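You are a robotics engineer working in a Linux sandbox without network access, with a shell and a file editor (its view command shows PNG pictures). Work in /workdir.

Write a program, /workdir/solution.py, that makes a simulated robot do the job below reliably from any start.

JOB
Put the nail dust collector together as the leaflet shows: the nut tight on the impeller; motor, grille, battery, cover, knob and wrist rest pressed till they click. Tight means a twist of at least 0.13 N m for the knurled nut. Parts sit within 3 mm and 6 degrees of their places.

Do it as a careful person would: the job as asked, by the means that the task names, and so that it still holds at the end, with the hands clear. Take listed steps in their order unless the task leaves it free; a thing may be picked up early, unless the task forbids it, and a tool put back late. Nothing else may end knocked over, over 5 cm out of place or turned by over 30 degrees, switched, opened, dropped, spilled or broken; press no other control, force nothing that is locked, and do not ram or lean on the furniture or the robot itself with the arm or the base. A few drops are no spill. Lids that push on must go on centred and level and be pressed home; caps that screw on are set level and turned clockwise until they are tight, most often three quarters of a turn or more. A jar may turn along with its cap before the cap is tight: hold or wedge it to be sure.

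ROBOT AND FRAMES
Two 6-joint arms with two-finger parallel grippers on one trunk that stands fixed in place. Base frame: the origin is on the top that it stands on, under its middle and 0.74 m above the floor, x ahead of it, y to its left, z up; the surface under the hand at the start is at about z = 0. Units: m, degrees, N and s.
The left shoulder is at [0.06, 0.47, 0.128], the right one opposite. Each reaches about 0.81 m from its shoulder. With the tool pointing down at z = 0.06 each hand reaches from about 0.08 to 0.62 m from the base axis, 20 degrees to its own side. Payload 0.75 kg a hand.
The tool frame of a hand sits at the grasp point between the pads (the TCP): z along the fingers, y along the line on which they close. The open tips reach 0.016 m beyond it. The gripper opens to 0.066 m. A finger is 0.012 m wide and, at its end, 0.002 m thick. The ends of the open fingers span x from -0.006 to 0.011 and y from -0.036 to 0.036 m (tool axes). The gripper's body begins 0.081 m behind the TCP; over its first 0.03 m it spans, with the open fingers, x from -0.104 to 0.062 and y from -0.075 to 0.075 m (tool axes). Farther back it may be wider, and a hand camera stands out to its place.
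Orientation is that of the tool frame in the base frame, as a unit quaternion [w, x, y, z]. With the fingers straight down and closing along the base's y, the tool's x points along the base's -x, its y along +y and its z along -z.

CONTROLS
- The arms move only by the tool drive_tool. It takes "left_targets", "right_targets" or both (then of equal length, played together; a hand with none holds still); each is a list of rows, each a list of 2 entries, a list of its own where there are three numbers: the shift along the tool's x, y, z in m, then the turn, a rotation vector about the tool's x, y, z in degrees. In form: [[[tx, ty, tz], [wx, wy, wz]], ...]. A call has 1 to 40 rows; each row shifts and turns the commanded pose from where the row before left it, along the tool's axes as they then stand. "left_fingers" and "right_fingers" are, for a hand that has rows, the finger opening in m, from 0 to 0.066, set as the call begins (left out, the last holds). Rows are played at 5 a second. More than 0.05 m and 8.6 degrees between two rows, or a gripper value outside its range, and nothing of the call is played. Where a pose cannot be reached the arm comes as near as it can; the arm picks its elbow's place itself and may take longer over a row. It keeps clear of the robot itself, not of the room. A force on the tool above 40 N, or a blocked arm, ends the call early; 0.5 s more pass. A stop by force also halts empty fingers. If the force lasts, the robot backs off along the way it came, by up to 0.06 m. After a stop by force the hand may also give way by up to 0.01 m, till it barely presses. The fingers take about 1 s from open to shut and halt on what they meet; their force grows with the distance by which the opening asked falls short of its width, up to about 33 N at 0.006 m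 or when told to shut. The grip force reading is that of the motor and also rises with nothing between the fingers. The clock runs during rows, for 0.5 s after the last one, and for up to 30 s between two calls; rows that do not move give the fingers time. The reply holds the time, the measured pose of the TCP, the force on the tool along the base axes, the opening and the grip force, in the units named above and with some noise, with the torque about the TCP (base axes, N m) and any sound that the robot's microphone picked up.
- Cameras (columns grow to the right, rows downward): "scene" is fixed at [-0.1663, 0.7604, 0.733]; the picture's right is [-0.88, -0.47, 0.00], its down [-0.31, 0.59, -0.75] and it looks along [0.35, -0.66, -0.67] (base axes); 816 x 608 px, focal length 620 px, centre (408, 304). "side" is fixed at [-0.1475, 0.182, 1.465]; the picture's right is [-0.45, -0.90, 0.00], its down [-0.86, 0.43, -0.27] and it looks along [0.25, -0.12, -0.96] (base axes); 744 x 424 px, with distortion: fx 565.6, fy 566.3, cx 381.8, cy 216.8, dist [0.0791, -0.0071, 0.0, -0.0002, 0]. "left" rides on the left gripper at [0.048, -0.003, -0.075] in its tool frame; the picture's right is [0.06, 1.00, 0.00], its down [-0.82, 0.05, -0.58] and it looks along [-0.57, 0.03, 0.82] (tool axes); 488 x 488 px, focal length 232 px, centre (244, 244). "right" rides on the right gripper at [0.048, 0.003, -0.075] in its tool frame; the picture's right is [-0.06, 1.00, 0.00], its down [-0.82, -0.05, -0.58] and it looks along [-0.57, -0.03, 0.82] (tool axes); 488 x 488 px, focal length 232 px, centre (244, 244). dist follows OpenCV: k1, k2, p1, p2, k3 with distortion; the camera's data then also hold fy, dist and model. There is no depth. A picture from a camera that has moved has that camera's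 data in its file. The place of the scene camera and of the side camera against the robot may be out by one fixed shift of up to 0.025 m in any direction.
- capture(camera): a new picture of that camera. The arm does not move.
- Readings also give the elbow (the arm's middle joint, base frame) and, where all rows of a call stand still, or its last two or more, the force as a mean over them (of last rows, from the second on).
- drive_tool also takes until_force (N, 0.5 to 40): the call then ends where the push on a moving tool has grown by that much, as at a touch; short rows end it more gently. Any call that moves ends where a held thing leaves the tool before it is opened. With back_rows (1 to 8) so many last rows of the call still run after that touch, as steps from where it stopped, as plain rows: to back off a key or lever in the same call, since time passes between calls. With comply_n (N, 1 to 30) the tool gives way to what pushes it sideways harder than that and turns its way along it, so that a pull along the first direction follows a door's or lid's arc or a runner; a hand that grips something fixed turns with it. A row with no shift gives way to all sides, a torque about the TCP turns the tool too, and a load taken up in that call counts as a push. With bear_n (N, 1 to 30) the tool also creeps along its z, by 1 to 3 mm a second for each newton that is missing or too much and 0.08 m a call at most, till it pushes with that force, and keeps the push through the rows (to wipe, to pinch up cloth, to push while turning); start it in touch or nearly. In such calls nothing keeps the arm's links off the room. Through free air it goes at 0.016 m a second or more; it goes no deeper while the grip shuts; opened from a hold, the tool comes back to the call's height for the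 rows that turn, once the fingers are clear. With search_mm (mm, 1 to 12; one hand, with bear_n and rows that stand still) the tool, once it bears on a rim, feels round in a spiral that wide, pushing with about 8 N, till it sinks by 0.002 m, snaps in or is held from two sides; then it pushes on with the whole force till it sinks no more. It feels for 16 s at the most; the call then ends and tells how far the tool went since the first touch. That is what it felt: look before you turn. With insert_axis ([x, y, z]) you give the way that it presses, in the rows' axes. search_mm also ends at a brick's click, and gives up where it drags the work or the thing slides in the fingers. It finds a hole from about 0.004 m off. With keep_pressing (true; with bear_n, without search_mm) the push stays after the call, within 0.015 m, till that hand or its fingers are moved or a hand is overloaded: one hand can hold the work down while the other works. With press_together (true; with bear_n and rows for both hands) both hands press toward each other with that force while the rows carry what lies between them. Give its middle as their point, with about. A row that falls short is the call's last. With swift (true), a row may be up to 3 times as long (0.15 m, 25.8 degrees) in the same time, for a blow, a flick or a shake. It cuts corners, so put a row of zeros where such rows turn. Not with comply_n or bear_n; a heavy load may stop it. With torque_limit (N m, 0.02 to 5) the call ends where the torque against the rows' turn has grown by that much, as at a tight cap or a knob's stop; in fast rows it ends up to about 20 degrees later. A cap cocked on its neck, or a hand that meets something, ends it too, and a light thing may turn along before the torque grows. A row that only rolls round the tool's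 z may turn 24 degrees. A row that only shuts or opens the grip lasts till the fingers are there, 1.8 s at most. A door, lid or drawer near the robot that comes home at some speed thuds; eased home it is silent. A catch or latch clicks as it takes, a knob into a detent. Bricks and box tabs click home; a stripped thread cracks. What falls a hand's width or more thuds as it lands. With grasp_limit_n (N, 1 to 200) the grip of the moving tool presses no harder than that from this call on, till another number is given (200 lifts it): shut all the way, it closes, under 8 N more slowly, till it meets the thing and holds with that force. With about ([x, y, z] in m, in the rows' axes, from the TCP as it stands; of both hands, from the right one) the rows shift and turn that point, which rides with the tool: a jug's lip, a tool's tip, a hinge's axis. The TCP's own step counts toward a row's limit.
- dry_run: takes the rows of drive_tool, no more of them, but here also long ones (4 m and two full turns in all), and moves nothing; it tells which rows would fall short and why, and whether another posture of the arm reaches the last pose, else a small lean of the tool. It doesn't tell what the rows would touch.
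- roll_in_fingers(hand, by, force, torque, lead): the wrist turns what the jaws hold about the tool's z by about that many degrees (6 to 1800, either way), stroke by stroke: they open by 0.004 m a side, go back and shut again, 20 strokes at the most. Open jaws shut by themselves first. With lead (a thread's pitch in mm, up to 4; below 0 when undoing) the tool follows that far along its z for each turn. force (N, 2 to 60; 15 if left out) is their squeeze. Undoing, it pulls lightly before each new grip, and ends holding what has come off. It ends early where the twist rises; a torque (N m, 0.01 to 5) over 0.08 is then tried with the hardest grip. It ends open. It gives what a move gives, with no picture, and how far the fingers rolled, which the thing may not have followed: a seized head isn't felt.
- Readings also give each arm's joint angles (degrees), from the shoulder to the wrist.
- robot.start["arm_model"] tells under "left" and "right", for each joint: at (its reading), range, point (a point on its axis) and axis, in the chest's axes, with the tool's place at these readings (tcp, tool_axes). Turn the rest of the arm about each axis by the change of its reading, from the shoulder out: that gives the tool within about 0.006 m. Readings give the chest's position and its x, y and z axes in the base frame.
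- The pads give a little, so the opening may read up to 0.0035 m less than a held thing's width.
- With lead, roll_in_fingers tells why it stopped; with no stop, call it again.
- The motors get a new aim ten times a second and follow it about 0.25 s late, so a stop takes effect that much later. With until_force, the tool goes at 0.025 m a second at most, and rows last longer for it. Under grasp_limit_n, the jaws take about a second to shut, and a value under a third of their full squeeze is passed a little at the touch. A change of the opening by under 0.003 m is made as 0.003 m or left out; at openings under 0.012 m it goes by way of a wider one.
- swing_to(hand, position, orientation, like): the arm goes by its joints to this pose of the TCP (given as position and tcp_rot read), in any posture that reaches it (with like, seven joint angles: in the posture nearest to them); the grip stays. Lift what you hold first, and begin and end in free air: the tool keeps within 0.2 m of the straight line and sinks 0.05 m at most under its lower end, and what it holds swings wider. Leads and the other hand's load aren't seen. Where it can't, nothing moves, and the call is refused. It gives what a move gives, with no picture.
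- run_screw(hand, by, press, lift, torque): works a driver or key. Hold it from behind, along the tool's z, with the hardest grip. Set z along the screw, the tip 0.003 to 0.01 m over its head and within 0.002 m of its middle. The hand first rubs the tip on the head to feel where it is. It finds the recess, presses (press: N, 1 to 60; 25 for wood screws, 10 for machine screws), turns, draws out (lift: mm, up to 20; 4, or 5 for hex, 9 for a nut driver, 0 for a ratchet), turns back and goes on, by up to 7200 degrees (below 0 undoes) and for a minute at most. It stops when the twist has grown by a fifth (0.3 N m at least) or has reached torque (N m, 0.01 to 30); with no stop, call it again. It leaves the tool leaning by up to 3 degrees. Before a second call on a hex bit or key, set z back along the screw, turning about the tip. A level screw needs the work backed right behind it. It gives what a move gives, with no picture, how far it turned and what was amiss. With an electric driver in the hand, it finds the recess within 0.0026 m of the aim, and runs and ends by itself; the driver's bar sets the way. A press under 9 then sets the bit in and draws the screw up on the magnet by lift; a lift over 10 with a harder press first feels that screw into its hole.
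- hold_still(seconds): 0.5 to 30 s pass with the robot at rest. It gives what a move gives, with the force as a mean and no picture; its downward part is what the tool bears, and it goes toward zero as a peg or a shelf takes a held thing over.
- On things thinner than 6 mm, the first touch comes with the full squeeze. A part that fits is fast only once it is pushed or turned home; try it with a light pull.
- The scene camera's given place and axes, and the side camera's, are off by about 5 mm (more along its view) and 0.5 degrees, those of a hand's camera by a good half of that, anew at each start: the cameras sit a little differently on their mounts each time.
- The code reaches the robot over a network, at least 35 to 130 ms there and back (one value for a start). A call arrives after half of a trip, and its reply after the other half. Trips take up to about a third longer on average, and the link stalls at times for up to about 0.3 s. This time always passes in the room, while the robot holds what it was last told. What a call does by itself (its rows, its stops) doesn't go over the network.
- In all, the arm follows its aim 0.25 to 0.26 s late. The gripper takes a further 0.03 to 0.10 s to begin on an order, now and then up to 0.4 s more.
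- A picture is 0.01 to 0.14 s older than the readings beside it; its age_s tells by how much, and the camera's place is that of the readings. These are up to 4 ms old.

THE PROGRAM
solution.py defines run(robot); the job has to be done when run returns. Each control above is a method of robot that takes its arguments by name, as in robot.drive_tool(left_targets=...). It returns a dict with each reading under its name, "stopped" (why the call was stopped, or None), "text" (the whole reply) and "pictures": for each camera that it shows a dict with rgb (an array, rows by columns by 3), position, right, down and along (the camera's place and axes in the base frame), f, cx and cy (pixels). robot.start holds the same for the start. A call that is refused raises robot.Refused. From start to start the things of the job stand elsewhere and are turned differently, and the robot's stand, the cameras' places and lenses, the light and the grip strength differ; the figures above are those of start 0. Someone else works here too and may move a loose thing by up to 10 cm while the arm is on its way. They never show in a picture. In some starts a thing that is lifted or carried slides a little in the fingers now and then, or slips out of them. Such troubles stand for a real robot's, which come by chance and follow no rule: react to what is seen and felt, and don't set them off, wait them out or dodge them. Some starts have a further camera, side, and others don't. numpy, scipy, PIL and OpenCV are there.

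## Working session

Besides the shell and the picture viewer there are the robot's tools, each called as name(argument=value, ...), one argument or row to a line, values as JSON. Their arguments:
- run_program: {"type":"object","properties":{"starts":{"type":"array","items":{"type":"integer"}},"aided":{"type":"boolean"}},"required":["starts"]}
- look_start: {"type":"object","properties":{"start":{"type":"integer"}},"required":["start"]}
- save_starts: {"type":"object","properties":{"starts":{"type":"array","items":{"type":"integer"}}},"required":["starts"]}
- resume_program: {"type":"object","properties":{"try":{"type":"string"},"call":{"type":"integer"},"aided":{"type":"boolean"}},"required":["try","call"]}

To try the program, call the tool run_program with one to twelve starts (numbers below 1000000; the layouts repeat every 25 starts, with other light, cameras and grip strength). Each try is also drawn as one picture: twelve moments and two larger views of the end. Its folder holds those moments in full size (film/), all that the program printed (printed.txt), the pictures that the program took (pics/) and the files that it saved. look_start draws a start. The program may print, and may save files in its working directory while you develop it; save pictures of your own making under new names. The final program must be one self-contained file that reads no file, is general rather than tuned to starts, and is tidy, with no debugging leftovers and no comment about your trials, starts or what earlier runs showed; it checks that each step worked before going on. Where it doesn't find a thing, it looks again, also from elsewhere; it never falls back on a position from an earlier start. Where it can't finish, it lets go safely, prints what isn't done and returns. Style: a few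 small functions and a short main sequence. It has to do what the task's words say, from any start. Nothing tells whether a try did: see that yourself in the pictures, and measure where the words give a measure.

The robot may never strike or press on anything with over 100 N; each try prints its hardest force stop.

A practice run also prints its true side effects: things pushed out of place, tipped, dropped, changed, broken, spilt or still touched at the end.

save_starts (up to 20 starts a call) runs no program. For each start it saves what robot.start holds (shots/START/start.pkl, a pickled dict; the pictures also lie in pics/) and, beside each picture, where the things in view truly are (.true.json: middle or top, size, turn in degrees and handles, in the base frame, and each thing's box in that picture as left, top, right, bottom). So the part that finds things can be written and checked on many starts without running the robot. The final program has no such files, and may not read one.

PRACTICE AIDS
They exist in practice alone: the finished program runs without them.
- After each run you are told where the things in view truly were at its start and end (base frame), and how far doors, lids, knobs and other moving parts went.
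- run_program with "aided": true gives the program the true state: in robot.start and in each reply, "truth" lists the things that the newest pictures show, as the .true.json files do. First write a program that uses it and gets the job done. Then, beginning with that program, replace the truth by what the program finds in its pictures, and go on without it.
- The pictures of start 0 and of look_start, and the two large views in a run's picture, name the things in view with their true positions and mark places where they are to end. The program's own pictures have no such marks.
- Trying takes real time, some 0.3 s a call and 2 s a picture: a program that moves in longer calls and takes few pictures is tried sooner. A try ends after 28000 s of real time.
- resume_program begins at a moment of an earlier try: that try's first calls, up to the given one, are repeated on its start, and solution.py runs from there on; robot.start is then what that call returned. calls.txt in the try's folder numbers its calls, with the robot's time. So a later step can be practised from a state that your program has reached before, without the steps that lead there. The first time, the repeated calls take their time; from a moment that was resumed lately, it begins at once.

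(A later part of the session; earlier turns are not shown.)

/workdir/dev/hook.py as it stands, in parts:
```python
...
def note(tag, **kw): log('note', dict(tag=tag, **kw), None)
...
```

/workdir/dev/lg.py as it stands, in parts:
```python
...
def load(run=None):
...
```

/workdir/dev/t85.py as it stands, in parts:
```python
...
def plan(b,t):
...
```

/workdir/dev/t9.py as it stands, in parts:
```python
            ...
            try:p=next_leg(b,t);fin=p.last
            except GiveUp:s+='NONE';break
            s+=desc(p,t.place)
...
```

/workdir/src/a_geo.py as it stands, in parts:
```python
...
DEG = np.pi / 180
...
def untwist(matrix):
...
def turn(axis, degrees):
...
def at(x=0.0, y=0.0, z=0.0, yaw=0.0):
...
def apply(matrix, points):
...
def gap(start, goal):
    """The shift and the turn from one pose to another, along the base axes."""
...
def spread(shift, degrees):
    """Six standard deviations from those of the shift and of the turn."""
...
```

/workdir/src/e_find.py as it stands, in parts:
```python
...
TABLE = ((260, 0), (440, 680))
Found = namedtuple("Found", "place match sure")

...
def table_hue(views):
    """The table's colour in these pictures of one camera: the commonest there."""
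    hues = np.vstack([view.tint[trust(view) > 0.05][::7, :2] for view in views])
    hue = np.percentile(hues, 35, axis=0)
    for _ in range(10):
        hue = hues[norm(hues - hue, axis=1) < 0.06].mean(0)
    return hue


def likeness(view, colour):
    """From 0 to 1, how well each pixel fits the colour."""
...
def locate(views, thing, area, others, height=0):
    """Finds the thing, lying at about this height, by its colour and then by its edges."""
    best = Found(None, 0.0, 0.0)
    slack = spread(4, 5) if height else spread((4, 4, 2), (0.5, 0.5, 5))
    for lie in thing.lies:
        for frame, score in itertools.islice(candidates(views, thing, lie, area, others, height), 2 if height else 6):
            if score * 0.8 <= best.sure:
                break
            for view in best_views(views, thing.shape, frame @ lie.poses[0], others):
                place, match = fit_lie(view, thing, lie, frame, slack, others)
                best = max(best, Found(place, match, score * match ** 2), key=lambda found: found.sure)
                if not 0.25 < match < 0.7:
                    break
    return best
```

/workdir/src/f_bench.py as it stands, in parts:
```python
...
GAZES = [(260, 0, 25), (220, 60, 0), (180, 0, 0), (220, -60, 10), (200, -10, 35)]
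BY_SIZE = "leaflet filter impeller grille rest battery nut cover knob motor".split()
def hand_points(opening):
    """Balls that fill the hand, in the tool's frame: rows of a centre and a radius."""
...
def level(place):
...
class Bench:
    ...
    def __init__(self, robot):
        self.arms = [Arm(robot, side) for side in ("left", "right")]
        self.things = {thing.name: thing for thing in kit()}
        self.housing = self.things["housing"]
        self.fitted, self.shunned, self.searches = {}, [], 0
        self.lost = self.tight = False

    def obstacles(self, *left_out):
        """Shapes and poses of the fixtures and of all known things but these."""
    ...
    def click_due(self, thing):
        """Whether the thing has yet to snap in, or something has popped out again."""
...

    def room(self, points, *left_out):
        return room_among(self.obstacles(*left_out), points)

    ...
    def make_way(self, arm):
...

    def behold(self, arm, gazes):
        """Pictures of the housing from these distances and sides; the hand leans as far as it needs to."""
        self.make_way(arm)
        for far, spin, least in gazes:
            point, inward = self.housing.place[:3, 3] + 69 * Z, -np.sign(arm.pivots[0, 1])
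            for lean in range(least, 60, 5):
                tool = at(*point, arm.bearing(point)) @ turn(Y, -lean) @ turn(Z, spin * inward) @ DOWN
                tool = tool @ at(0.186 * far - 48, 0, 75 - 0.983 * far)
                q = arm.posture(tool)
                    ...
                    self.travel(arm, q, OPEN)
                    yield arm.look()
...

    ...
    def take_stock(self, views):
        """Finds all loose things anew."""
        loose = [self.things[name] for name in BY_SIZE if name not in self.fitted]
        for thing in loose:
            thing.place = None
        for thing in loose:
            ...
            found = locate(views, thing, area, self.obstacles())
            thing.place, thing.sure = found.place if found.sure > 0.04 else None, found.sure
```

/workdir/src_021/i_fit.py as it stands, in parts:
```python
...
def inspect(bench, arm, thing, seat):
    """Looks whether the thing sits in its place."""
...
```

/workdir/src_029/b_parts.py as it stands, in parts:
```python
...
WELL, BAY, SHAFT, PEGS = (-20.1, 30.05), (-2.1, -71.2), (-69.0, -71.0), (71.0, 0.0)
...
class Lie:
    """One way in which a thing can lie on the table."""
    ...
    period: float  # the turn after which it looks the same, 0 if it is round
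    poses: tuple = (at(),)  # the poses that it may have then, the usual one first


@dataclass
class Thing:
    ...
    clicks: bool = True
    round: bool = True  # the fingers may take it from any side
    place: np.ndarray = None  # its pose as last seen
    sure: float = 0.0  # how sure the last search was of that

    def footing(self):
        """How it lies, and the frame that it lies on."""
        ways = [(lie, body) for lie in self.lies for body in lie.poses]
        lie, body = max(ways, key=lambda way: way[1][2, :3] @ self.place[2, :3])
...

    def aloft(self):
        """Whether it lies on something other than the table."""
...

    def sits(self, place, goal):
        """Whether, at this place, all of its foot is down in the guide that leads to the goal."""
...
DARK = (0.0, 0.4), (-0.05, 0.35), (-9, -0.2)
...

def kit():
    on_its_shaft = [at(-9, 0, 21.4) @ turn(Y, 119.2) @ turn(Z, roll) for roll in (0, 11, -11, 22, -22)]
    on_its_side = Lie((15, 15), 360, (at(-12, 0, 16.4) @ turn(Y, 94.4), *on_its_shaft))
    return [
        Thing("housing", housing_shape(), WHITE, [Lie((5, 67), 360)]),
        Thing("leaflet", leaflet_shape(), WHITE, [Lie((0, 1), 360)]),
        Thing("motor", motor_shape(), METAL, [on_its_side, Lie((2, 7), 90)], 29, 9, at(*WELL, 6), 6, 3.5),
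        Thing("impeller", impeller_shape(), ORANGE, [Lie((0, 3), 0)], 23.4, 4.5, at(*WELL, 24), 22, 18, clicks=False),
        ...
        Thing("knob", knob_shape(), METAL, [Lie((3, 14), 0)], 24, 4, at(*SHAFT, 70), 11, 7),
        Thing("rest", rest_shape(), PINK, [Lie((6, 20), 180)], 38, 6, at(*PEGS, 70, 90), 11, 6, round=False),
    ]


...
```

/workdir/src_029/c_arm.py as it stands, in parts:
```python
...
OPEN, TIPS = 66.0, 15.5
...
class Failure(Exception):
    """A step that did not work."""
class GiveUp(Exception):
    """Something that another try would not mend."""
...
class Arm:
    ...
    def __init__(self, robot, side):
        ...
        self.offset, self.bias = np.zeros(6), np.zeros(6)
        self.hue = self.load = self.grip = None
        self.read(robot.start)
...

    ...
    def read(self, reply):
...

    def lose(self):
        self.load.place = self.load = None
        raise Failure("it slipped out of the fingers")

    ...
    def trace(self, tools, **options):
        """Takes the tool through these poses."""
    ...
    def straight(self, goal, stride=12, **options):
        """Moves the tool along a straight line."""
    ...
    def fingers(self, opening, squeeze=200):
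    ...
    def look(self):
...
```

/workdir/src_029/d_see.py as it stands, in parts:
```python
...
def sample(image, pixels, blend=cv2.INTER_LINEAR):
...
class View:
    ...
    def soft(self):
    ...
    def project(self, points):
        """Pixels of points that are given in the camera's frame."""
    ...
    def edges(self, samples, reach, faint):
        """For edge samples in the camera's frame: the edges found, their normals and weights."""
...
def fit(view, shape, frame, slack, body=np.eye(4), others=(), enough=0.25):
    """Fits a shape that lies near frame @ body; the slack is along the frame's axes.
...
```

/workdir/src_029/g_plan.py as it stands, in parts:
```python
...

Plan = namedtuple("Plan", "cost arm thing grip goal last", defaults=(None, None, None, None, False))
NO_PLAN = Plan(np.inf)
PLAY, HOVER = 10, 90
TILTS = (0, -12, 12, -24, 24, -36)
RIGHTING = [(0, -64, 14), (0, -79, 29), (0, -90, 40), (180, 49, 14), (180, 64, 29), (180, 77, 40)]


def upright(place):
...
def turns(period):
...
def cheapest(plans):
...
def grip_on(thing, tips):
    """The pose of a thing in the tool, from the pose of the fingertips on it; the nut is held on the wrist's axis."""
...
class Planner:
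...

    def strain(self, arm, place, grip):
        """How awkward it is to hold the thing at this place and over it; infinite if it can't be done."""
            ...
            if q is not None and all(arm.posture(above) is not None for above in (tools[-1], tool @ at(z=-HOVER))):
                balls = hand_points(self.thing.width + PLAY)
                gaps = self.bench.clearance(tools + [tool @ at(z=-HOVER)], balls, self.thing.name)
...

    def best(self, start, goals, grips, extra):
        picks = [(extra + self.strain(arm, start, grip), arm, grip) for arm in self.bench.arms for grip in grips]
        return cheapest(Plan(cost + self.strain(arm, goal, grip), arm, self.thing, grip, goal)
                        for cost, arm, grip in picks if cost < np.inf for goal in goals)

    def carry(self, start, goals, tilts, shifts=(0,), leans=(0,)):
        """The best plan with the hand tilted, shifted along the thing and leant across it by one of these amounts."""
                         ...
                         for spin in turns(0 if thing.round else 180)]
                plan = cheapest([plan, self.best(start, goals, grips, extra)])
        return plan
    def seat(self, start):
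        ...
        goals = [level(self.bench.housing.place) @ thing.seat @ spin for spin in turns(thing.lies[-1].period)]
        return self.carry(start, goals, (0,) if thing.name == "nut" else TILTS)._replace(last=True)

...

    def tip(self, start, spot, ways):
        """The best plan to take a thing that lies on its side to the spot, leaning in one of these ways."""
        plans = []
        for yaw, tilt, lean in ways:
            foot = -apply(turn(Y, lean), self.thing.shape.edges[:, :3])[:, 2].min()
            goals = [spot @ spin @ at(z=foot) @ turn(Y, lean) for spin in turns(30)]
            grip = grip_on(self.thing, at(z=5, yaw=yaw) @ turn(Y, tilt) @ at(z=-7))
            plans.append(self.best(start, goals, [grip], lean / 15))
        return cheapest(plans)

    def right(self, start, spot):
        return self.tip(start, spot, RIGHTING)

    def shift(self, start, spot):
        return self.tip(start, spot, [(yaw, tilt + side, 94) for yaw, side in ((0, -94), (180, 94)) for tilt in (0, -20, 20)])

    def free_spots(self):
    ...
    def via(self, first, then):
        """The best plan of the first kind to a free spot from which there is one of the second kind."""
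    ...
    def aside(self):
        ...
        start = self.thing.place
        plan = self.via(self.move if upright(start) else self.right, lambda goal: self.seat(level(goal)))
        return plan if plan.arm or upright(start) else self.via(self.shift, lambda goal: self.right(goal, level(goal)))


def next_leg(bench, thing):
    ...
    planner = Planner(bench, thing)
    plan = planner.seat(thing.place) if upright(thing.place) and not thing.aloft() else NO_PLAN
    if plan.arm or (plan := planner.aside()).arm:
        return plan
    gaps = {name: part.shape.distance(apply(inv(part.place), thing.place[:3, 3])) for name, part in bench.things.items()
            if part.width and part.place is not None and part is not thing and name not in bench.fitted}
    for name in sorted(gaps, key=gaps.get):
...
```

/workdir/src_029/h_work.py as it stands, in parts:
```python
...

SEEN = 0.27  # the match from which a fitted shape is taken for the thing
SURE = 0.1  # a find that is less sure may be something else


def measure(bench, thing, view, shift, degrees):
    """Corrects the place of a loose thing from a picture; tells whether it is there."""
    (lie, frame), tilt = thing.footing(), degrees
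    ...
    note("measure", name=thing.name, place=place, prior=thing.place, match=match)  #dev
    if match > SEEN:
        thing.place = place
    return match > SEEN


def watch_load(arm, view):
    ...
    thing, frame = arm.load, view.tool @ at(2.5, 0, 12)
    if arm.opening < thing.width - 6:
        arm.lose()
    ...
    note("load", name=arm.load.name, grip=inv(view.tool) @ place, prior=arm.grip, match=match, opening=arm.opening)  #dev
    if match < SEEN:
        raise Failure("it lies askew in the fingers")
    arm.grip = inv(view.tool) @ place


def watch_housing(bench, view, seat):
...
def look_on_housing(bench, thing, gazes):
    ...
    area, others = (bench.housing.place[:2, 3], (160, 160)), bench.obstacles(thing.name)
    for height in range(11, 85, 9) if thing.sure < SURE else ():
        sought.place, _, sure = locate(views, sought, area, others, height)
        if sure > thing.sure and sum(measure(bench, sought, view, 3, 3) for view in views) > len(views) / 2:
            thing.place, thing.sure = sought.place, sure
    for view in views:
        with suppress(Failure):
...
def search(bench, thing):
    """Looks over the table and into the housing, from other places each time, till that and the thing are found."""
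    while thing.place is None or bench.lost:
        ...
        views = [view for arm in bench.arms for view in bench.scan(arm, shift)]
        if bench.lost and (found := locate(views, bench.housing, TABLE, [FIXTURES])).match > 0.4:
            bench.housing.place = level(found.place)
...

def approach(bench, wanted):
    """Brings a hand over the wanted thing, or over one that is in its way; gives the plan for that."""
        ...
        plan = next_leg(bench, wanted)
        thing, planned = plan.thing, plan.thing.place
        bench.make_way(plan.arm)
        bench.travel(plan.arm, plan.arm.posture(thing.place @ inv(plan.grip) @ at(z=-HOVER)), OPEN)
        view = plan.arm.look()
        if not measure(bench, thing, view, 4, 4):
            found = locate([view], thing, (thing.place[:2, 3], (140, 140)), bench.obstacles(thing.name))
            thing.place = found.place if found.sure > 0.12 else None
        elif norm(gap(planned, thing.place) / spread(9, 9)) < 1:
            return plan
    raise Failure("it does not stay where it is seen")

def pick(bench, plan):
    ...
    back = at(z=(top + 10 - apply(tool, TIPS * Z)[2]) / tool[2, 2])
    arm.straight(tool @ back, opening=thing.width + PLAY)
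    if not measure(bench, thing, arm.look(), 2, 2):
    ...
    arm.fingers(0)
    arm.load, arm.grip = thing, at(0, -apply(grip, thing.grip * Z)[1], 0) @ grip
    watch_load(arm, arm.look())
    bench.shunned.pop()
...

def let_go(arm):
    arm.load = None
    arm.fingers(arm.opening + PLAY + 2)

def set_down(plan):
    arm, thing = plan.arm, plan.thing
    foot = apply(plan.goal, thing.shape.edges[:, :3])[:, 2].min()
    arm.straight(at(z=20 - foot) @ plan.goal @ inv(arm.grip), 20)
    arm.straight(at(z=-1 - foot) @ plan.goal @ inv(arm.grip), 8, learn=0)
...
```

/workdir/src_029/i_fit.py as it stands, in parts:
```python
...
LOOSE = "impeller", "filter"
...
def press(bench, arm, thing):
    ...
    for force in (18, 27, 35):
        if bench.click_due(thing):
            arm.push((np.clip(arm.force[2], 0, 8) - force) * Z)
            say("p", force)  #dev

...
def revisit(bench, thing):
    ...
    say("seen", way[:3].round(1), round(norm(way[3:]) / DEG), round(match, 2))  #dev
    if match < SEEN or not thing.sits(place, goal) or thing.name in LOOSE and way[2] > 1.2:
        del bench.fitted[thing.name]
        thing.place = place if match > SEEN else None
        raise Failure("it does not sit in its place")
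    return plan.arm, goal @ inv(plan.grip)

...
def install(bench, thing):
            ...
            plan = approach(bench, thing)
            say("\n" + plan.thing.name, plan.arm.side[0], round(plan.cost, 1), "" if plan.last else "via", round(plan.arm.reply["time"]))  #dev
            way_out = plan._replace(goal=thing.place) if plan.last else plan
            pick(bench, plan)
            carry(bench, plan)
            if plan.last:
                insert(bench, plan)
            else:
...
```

View /workdir/dev/m.png

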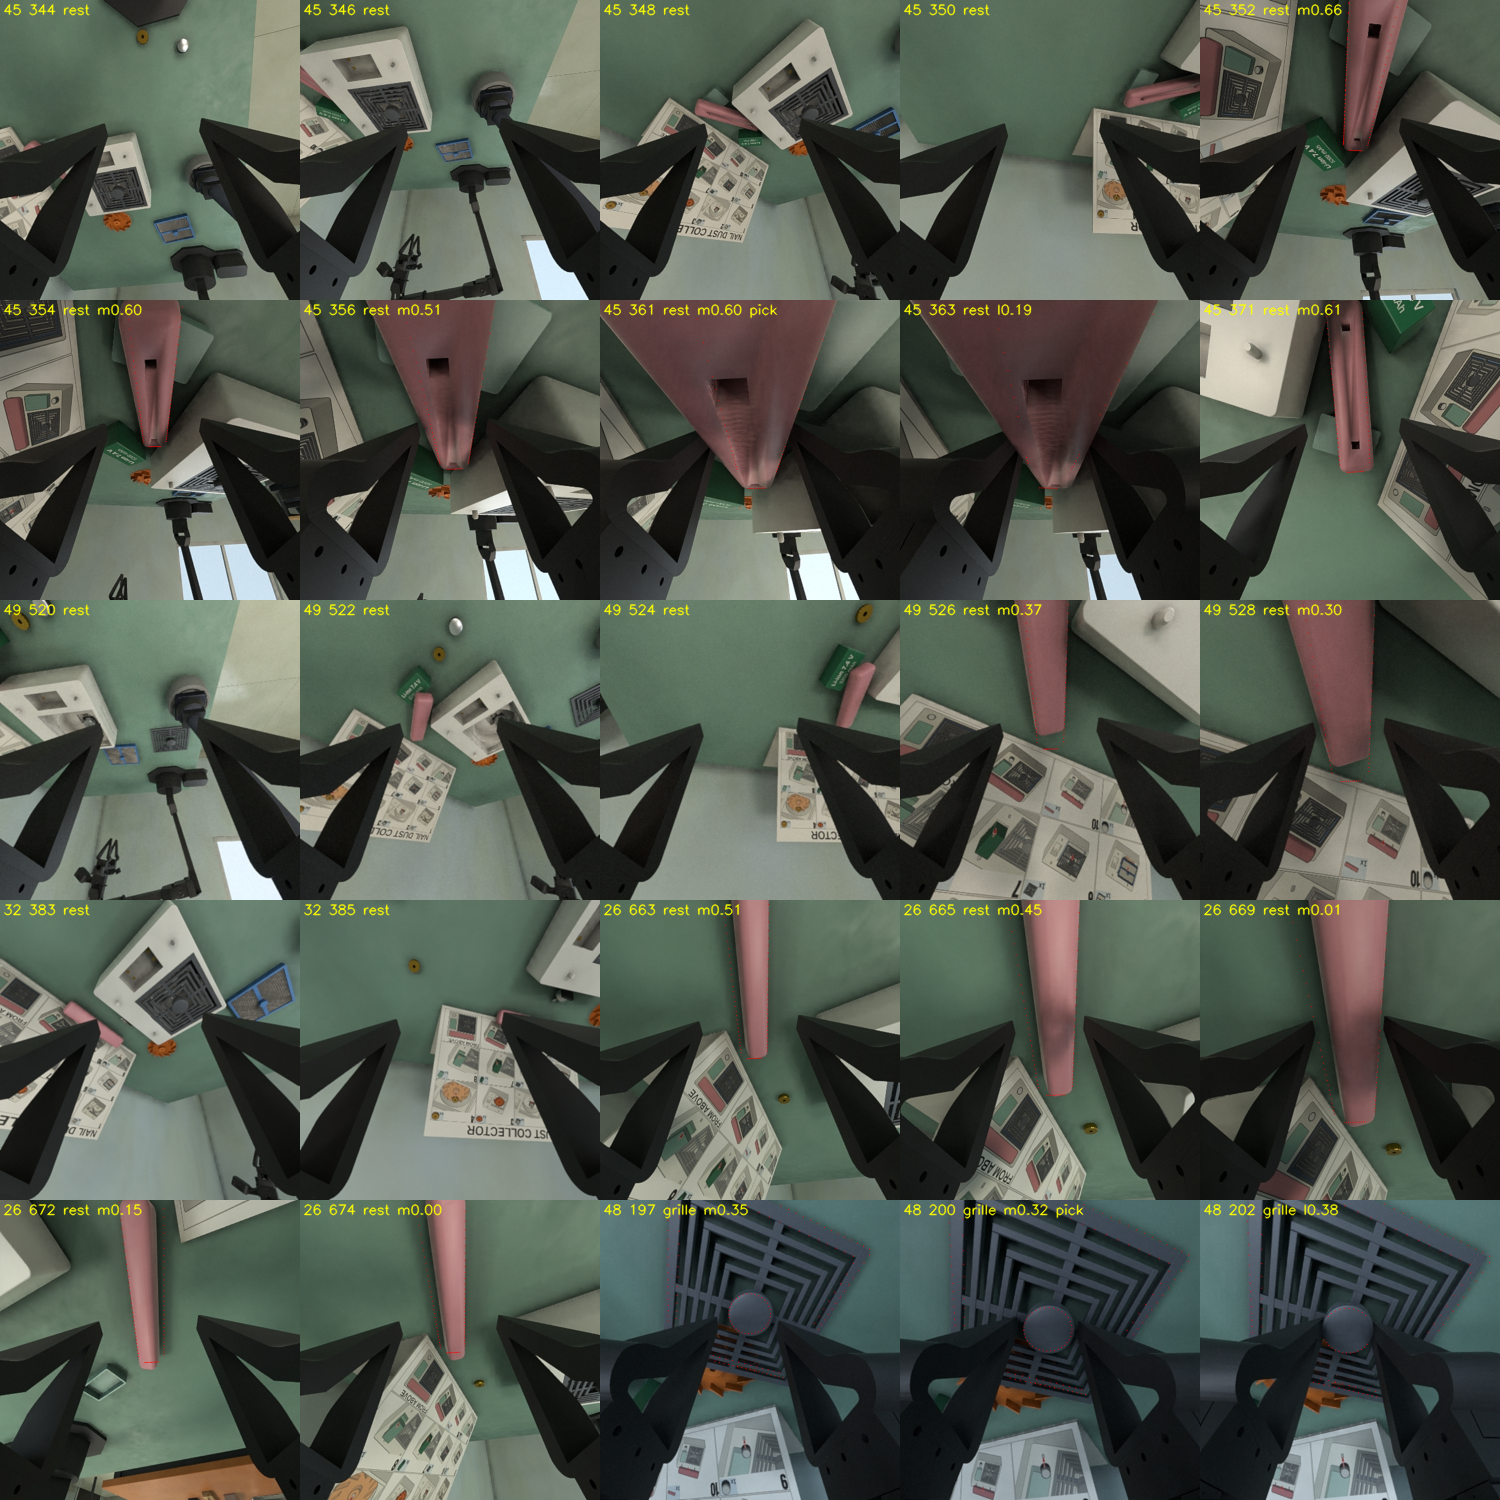

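```bash
cd /workdir; python - <<'E'
def edit(p,*pairs):
    s=open('src/'+p).read()
    for a,b in pairs:
        assert s.count(a)==1,(p,a,s.count(a))
        s=s.replace(a,b)
    open('src/'+p,'w').write(s)

edit('b_parts.py',
('''    poses: tuple = (at(),)  # the poses that it may have then, the usual one first
''','''    poses: tuple = (at(),)  # the poses that it may have then, the usual one first
    rightings: tuple = ()  # holds after which it falls upright: the fingertips' pose, their width, its lean when let go
    shifts: tuple = ()  # holds that only take it to another place
'''),
('''    round: bool = True  # the fingers may take it from any side
    place: np.ndarray = None  # its pose as last seen
    sure: float = 0.0  # how sure the last search was of that
''','''    round: bool = True  # the fingers may take it from any side
    holes: tuple = ()  # where along it there are holes in its foot, if only they tell its foot from its top
    place: np.ndarray = None  # its pose as last seen
    sure: float = 0.0  # how sure the last search was of that
    trace: np.ndarray = None  # the point where it was last known to be
    inverted: bool = False
'''),
('''def kit():
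    on_its_shaft = [at(-9, 0, 21.4) @ turn(Y, 119.2) @ turn(Z, roll) for roll in (0, 11, -11, 22, -22)]
    on_its_side = Lie((15, 15), 360, (at(-12, 0, 16.4) @ turn(Y, 94.4), *on_its_shaft))
    return [''','''def motor_on_its_side():
    """It rests on its can or on its shaft, and is taken by its plate or, where there is no room for that, by its shaft."""
    def hold(z, yaw, tilt, depth=7):
        return at(z=z, yaw=yaw) @ turn(Y, tilt) @ at(z=-depth)

    poses = [at(-9, 0, 21.4) @ turn(Y, 119.2) @ turn(Z, roll) for roll in (0, 11, -11, 22, -22)]
    rightings = [(hold(5, yaw, tilt), 29, turn(Y, lean)) for yaw, tilt, lean in
                 ((0, -64, 14), (0, -79, 29), (0, -90, 40), (180, 49, 14), (180, 64, 29), (180, 77, 40))]
    tilts = [(yaw, side + tilt) for yaw, side in ((0, -94), (180, 94)) for tilt in (0, -20, 20)]
    shifts = [(hold(5, yaw, tilt), 29, turn(Y, 94)) for yaw, tilt in tilts]
    shifts += [(hold(30, yaw + roll, tilt, 4), 6, turn(Y, 104)) for yaw, tilt in tilts for roll in (0, 25, -25)]
    return Lie((15, 15), 360, (at(-12, 0, 16.4) @ turn(Y, 94.4), *poses), rightings, shifts)


def rest_on_its_side():
    holds = [at(0, 5, 13) @ turn(X, -90) @ turn(Z, yaw) @ turn(Y, tilt) for yaw in (0, 180) for tilt in (0, -20, 20)]
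    poses = [at(z=19) @ turn(X, lean) @ at(z=-13) for lean in (90, 78, 102)]
    return Lie((8, 30), 180, poses, [(tips, 26, turn(X, 45)) for tips in holds])


def kit():
    return ['''),
('[on_its_side, Lie((2, 7), 90)]','[motor_on_its_side(), Lie((2, 7), 90)]'),
('''[Lie((6, 20), 180)], 38, 6, at(*PEGS, 70, 90), 11, 6, round=False),''',
 '''[Lie((6, 20), 180), rest_on_its_side()], 38, 6, at(*PEGS, 70, 90), 11, 6,
              round=False, holes=(-60, 60)),'''))

edit('c_arm.py',
("self.hue = self.load = self.grip = None","self.hue = self.load = self.grip = self.width = None"),
("""    def lose(self):
""","""    def lose(self):
        self.load.trace = self.tool[:3, 3]
"""))

edit('f_bench.py',
("self.fitted, self.shunned, self.searches = {}, [], 0","self.fitted, self.shunned, self.cleared, self.searches = {}, [], set(), 0"),
('''    def behold(self, arm, gazes):
        """Pictures of the housing from these distances and sides; the hand leans as far as it needs to."""
        self.make_way(arm)
        for far, spin, least in gazes:
            point, inward = self.housing.place[:3, 3] + 69 * Z, -np.sign(arm.pivots[0, 1])
''','''    def behold(self, arm, gazes, spot=None):
        """Pictures of the housing, or of a spot, from these distances and sides; the hand leans as far as it needs to."""
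        self.make_way(arm)
        for far, spin, least in gazes:
            point, inward = np.r_[self.housing.place[:2, 3] if spot is None else spot[:2], 69], -np.sign(arm.pivots[0, 1])
'''),
('''        """Finds all loose things anew."""
        loose = [self.things[name] for name in BY_SIZE if name not in self.fitted]
''','''        """Finds all loose things anew; one that does not show is taken to lie where it was last seen."""
        loose = [self.things[name] for name in BY_SIZE if name not in self.fitted]
        known = [thing.place for thing in loose]
'''),
('''        for thing in loose:
            area =''','''        for thing, place in zip(loose, known):
            area ='''),
('''            thing.place, thing.sure = found.place if found.sure > 0.04 else None, found.sure''',
'''            thing.place, thing.sure = found.place if found.sure > (FAINT if place is None else SURE) else place, found.sure'''))

edit('e_find.py',
('''Found = namedtuple''','''FAINT, SURE = 0.04, 0.1  # a find between these may be something else
Found = namedtuple'''),
('''                if not 0.25 < match < 0.7:
                    break
    return best
''','''                if not 0.25 < match < 0.7:
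                    break
    return best


def colour_at(view, image, points):
    return sample(image, view.project(apply(inv(view.camera), points[None])))[0]


def locate_in_well(view, thing, floor, others):
    """Finds the motor by its edges alone, since it mirrors the housing; unlike its empty seat, they are dark."""
    slack = spread((18, 18, 1), (1, 1, 6))
    fits = [fit(view, thing.shape, floor @ at(yaw=yaw), slack, body, others)
            for lie in thing.lies for body in lie.poses[:2] for yaw in range(0, lie.period, 20)]
    place, match = max(fits, key=lambda found: found[1])
    dark = colour_at(view, likeness(view, DARK), apply(place, thing.shape.edges[:, :3])).mean()
    return Found(place, match, dark * match ** 2)


def shows_holes(view, thing):
    """Whether the holes in the thing's foot face upward."""
    rows = [np.array([(x + step, 0, thing.shape.hulls[..., 2].max()) for step in (0, -13, 13)]) for x in thing.holes]
    greens = [colour_at(view, view.soft[..., 1] * view.free, apply(thing.place, row)) for row in rows]
    return any(0 < hole < 0.6 * min(beside) for hole, *beside in greens)
'''))

edit('g_plan.py',
('''Plan = namedtuple("Plan", "cost arm thing grip goal last", defaults=(None, None, None, None, False))''',
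 '''Plan = namedtuple("Plan", "cost arm thing grip width goal aim", defaults=(None, None, None, None, None, "aside"))'''),
('''RIGHTING = [(0, -64, 14), (0, -79, 29), (0, -90, 40), (180, 49, 14), (180, 64, 29), (180, 77, 40)]
''','''END, SWING = 78, 163  # how far from its middle, and from its far end, the wrist rest is held to be turned over
'''),
("def strain(self, arm, place, grip):","def strain(self, arm, place, grip, width):"),
("hand_points(self.thing.width + PLAY)","hand_points(width + PLAY)"),
('''    def best(self, start, goals, grips, extra):
        picks = [(extra + self.strain(arm, start, grip), arm, grip) for arm in self.bench.arms for grip in grips]
        return cheapest(Plan(cost + self.strain(arm, goal, grip), arm, self.thing, grip, goal)
''','''    def best(self, start, goals, grips, width, extra):
        picks = [(extra + self.strain(arm, start, grip, width), arm, grip) for arm in self.bench.arms for grip in grips]
        return cheapest(Plan(cost + self.strain(arm, goal, grip, width), arm, self.thing, grip, width, goal)
'''),
("self.best(start, goals, grips, extra)])","self.best(start, goals, grips, thing.width, extra)])"),
("._replace(last=True)",'._replace(aim="seat")'),
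('''    def tip(self, start, spot, ways):
        """The best plan to take a thing that lies on its side to the spot, leaning in one of these ways."""
        plans = []
        for yaw, tilt, lean in ways:
            foot = -apply(turn(Y, lean), self.thing.shape.edges[:, :3])[:, 2].min()
            goals = [spot @ spin @ at(z=foot) @ turn(Y, lean) for spin in turns(30)]
            grip = grip_on(self.thing, at(z=5, yaw=yaw) @ turn(Y, tilt) @ at(z=-7))
            plans.append(self.best(start, goals, [grip], lean / 15))
        return cheapest(plans)

    def right(self, start, spot):
        return self.tip(start, spot, RIGHTING)

    def shift(self, start, spot):
        return self.tip(start, spot, [(yaw, tilt + side, 94) for yaw, side in ((0, -94), (180, 94)) for tilt in (0, -20, 20)])
''','''    def flip(self, start, spot):
        """The best plan to take the thing by one end to the spot, with room to turn it over there."""
        plans = [(self.carry(start, [spot @ spin @ at(end) for spin in turns(30)], (0,), (end,)), end) for end in (END, -END)]
        return cheapest(plan._replace(aim="over") for plan, end in plans if plan.arm
                        and self.strain(plan.arm, plan.goal @ at(-2 * SWING * end / END), plan.grip, plan.width) < np.inf)

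    def tip(self, start, spot, holds):
        """The best plan to take a thing that lies on its side to the spot, in one of these holds."""
        plans = []
        for tips, width, lean in holds:
            foot = -apply(lean, self.thing.shape.hulls)[..., 2].min()
            goals = [spot @ spin @ at(z=foot) @ lean for spin in turns(30)]
            plans.append(self.best(start, goals, [grip_on(self.thing, tips)], width, norm(untwist(lean)) / DEG / 15))
        return cheapest(plans)

    def right(self, start, spot):
        return self.tip(start, spot, self.thing.footing()[0].rightings)

    def shift(self, start, spot):
        return self.tip(start, spot, self.thing.footing()[0].shifts)
'''),
('''        plan = self.via(self.move if upright(start) else self.right, lambda goal: self.seat(level(goal)))
        return plan if plan.arm or upright(start) else self.via(self.shift, lambda goal: self.right(goal, level(goal)))
''','''        ways = ([self.flip] * self.thing.inverted + [self.move]) if upright(start) else [self.right]
        for way in ways:
            if (plan := self.via(way, lambda goal: self.seat(level(goal)))).arm:
                return plan
        return self.via(self.shift, lambda goal: self.right(goal, level(goal)))
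'''),
('''    plan = planner.seat(thing.place) if upright(thing.place) and not thing.aloft() else NO_PLAN
''','''    plan = planner.seat(thing.place) if upright(thing.place) and not (thing.aloft() or thing.inverted) else NO_PLAN
'''),
("and name not in bench.fitted}","and name not in {*bench.fitted, *bench.cleared}}"))

edit('h_work.py',
('''SURE = 0.1  # a find that is less sure may be something else
''',''),
('''from a picture; tells whether it is there."""''','''from a picture; gives the match, or 0 if it is not there."""'''),
('''    if match > SEEN:
        thing.place = place
    return match > SEEN
''','''    if match < SEEN:
        return 0
    thing.place = place
    return match
'''),
("if arm.opening < thing.width - 6:","if arm.opening < 0.75 * arm.width - 1:"),
('''    for height in range(11, 85, 9) if thing.sure < SURE else ():
        sought.place, _, sure = locate(views, sought, area, others, height)
        if sure > thing.sure and sum(measure(bench, sought, view, 3, 3) for view in views) > len(views) / 2:
            thing.place, thing.sure = sought.place, sure
''','''    if thing.sure < SURE:
        finds = [locate(views, sought, area, others, height) for height in (12, 26, 40, 46, 54, 61, 69, 76, 83)]
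        if thing.name == "motor":
            finds += [locate_in_well(view, thing, bench.housing.place @ at(*WELL, 12), others) for view in views]
        for sought.place, _, sure in finds:
            if sure > max(thing.sure, FAINT) and np.median([measure(bench, sought, view, 3, 3) for view in views]) > SEEN:
                thing.place, thing.sure = sought.place, sure
'''),
('''    """Looks over the table and into the housing, from other places each time, till that and the thing are found."""''',
 '''    """Looks over the table, at the thing's trace and into the housing, from other places each time, till both are found."""'''),
('''        if bench.lost and (found''','''        if thing.trace is not None:
            views += [view for arm in bench.arms for view in bench.behold(arm, [GAZES[shift + 1]], thing.trace)]
        if bench.lost and (found'''),
('''def approach(bench, wanted):''','''def inspect(bench, thing, view):
    """Finds from a near picture where and how the thing lies by now."""
    thing.trace = thing.place[:3, 3]
    match = measure(bench, thing, view, 4, 4)
    if match < 0.6:
        found = locate([view], thing, (thing.place[:2, 3], (140, 140)), bench.obstacles(thing.name))
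        note("near", found=tuple(found))  #dev
        if found.sure > SURE and found.match > match + 0.15:
            thing.place = found.place
        elif not match:
            thing.place = None
    thing.inverted = thing.place is not None and upright(thing.place) and shows_holes(view, thing)


def approach(bench, wanted):'''),
('''        thing, planned = plan.thing, plan.thing.place
''','''        thing, planned = plan.thing, replace(plan.thing)
'''),
('''        view = plan.arm.look()
        if not measure(bench, thing, view, 4, 4):
            found = locate([view], thing, (thing.place[:2, 3], (140, 140)), bench.obstacles(thing.name))
            thing.place = found.place if found.sure > 0.12 else None
        elif norm(gap(planned, thing.place) / spread(9, 9)) < 1:
            return plan
''','''        inspect(bench, thing, plan.arm.look())
        stays = thing.place is not None and norm(gap(planned.place, thing.place) / spread(9, 9)) < 1
        if stays and thing.inverted == planned.inverted:
            return plan
'''),
("opening=thing.width + PLAY)","opening=plan.width + PLAY)"),
('''    arm.load, arm.grip = thing, at(0, -apply(grip, thing.grip * Z)[1], 0) @ grip
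''','''    arm.load, arm.width, arm.grip = thing, plan.width, at(0, -apply(grip @ inv(plan.grip), TIPS * Z)[1], 0) @ grip
'''),
('''def set_down(plan):
    arm, thing = plan.arm, plan.thing
    foot = apply(plan.goal, thing.shape.edges[:, :3])[:, 2].min()
''','''def turn_over(arm, thing):
    """Holds the load so loosely that it swivels, and swings it over its far end."""
    tool = arm.tool
    far = (thing.place - tool)[:3, 3] * (1, 1, 0) * SWING / END
    arm.fingers(0, 2)
    angles = np.linspace(0, np.pi, 37)
    arm.trace([at(*far * (1 - np.cos(angle)) + SWING * np.sin(angle) * Z) @ tool for angle in angles], learn=0)
    thing.place, thing.inverted = at(*far * (2 - 2 * END / SWING)) @ thing.place, False


def set_down(plan):
    arm, thing = plan.arm, plan.thing
    foot = apply(plan.goal, thing.shape.hulls)[..., 2].min()
'''),
('''    let_go(arm)
    arm.straight(arm.tool @ at(z=-HOVER), 20)''','''    if plan.aim == "over":
        turn_over(arm, thing)
    let_go(arm)
    arm.straight(arm.tool @ at(z=-HOVER), 20)'''))

edit('i_fit.py',
('''    if match < SEEN or not thing.sits(place, goal) or thing.name in LOOSE and way[2] > 1.2:
        del bench.fitted[thing.name]
        thing.place = place if match > SEEN else None
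        raise Failure("it does not sit in its place")
''','''    if match < CLEAR or not thing.sits(place, goal) or thing.name in LOOSE and way[2] > 1.2:
        bench.unseat(thing, place if match > CLEAR else None)
'''),
('''    if bench.click_due(thing):
        raise GiveUp("it does not click")
''','''    if bench.click_due(thing) and thing.clicks:
        bench.unseat(thing, None)
    if bench.click_due(thing):
        raise GiveUp("a part under it has come loose")
'''),
('''"" if plan.last else "via"''','plan.aim, plan.width'),
('''            way_out = plan._replace(goal=thing.place) if plan.last else plan
''','''            way_out = plan._replace(goal=thing.place if plan.aim == "seat" else plan.goal, aim="aside")
'''),
("            if plan.last:\n",'            if plan.aim == "seat":\n'),
('''                set_down(plan)
        except''','''                set_down(plan)
                bench.cleared.add(plan.thing.name)
        except'''),
("for _ in range(10):","for _ in range(14):"))
edit('f_bench.py',
('''    def room(self,''','''    def unseat(self, thing, place):
        del self.fitted[thing.name]
        thing.place = place
        raise Failure("it does not sit in its place")

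    def room(self,'''))
edit('h_work.py',
("SEEN = 0.27  # the match from which a fitted shape is taken for the thing","SEEN, CLEAR = 0.27, 0.5  # the matches from which a fitted shape is taken for the thing, and for its exact place"))
E
sed -i 's/plan\.last/(plan.aim=="seat")/g' dev/x_drop.py; sed -i 's/p\.last/(p.aim=="seat")/g; s/except GiveUp/except (GiveUp,Failure)/' dev/t85.py dev/t89.py dev/t9.py; cat dev/t9.py; cat dev/t82.py
```

```text
exec(open('/workdir/dev/off.py').read())
def mkbench(n):
    r=Stub();r.start=pickle.load(open(f'/workdir/shots/{n}/start.pkl','rb'));b=Bench(r);T=truth(n)
    for k,t in b.things.items():
        c,yaw=T[k]
        if k=='housing':t.place=at(c[0],c[1],0,yaw+90)
        elif k=='leaflet':t.place=at(c[0],c[1],0,yaw+90)@at(-96)
        elif k=='motor':t.place=at(c[0],c[1],0,yaw+MY)@at(-8)@t.lies[0].poses[POSE]
        elif k in('battery','cover'):t.place=at(c[0],c[1],0,yaw+90)
        else:t.place=at(c[0],c[1],0,yaw)
    return b
MY=0;POSE=int(os.environ.get("POSE",0))
def desc(p,start):
    if p.cost==np.inf:return 'NONE'
    t=start@inv(p.grip);g=p.goal@inv(p.grip)
    return f"{p.thing.name[:3]}-{p.arm.side[0]}{p.cost:.1f}/t{np.degrees(np.arccos(min(1,-g[2,2]))):.0f}"
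if __name__=='__main__':
  for n in map(int,sys.argv[1:]):
    b=mkbench(n);out=[];t0=time.time()
    for name in 'motor impeller nut filter grille battery cover knob rest'.split():
        t=b.things[name];s=name[:3]+':'
        for k in range(5):
            try:p=next_leg(b,t);fin=(p.aim=="seat")
            except (GiveUp,Failure):s+='NONE';break
            s+=desc(p,t.place)
            if fin:break
            s+=f'>({p.goal[0,3]:.0f},{p.goal[1,3]:.0f})';p.thing.place=level(p.goal) if p.goal[2,2]>.5 else p.goal
        out.append(s);b.fitted[name]=t.seat
    print(n,' '.join(out),f'{time.time()-t0:.0f}s',flush=True)
exec(open('/workdir/dev/off.py').read())
from collections import defaultdict
D=defaultdict(list)
for run in sys.argv[1:]:
    for n,kw,r in readlog(run)[1:]:
        if n=='note' and kw['tag'] in('measure','load','after'):D[kw['name'],kw['tag']].append(kw['match'])
for k in sorted(D):print(k,len(D[k]),np.sort(D[k])[:8].round(2),np.median(D[k]).round(2))
```

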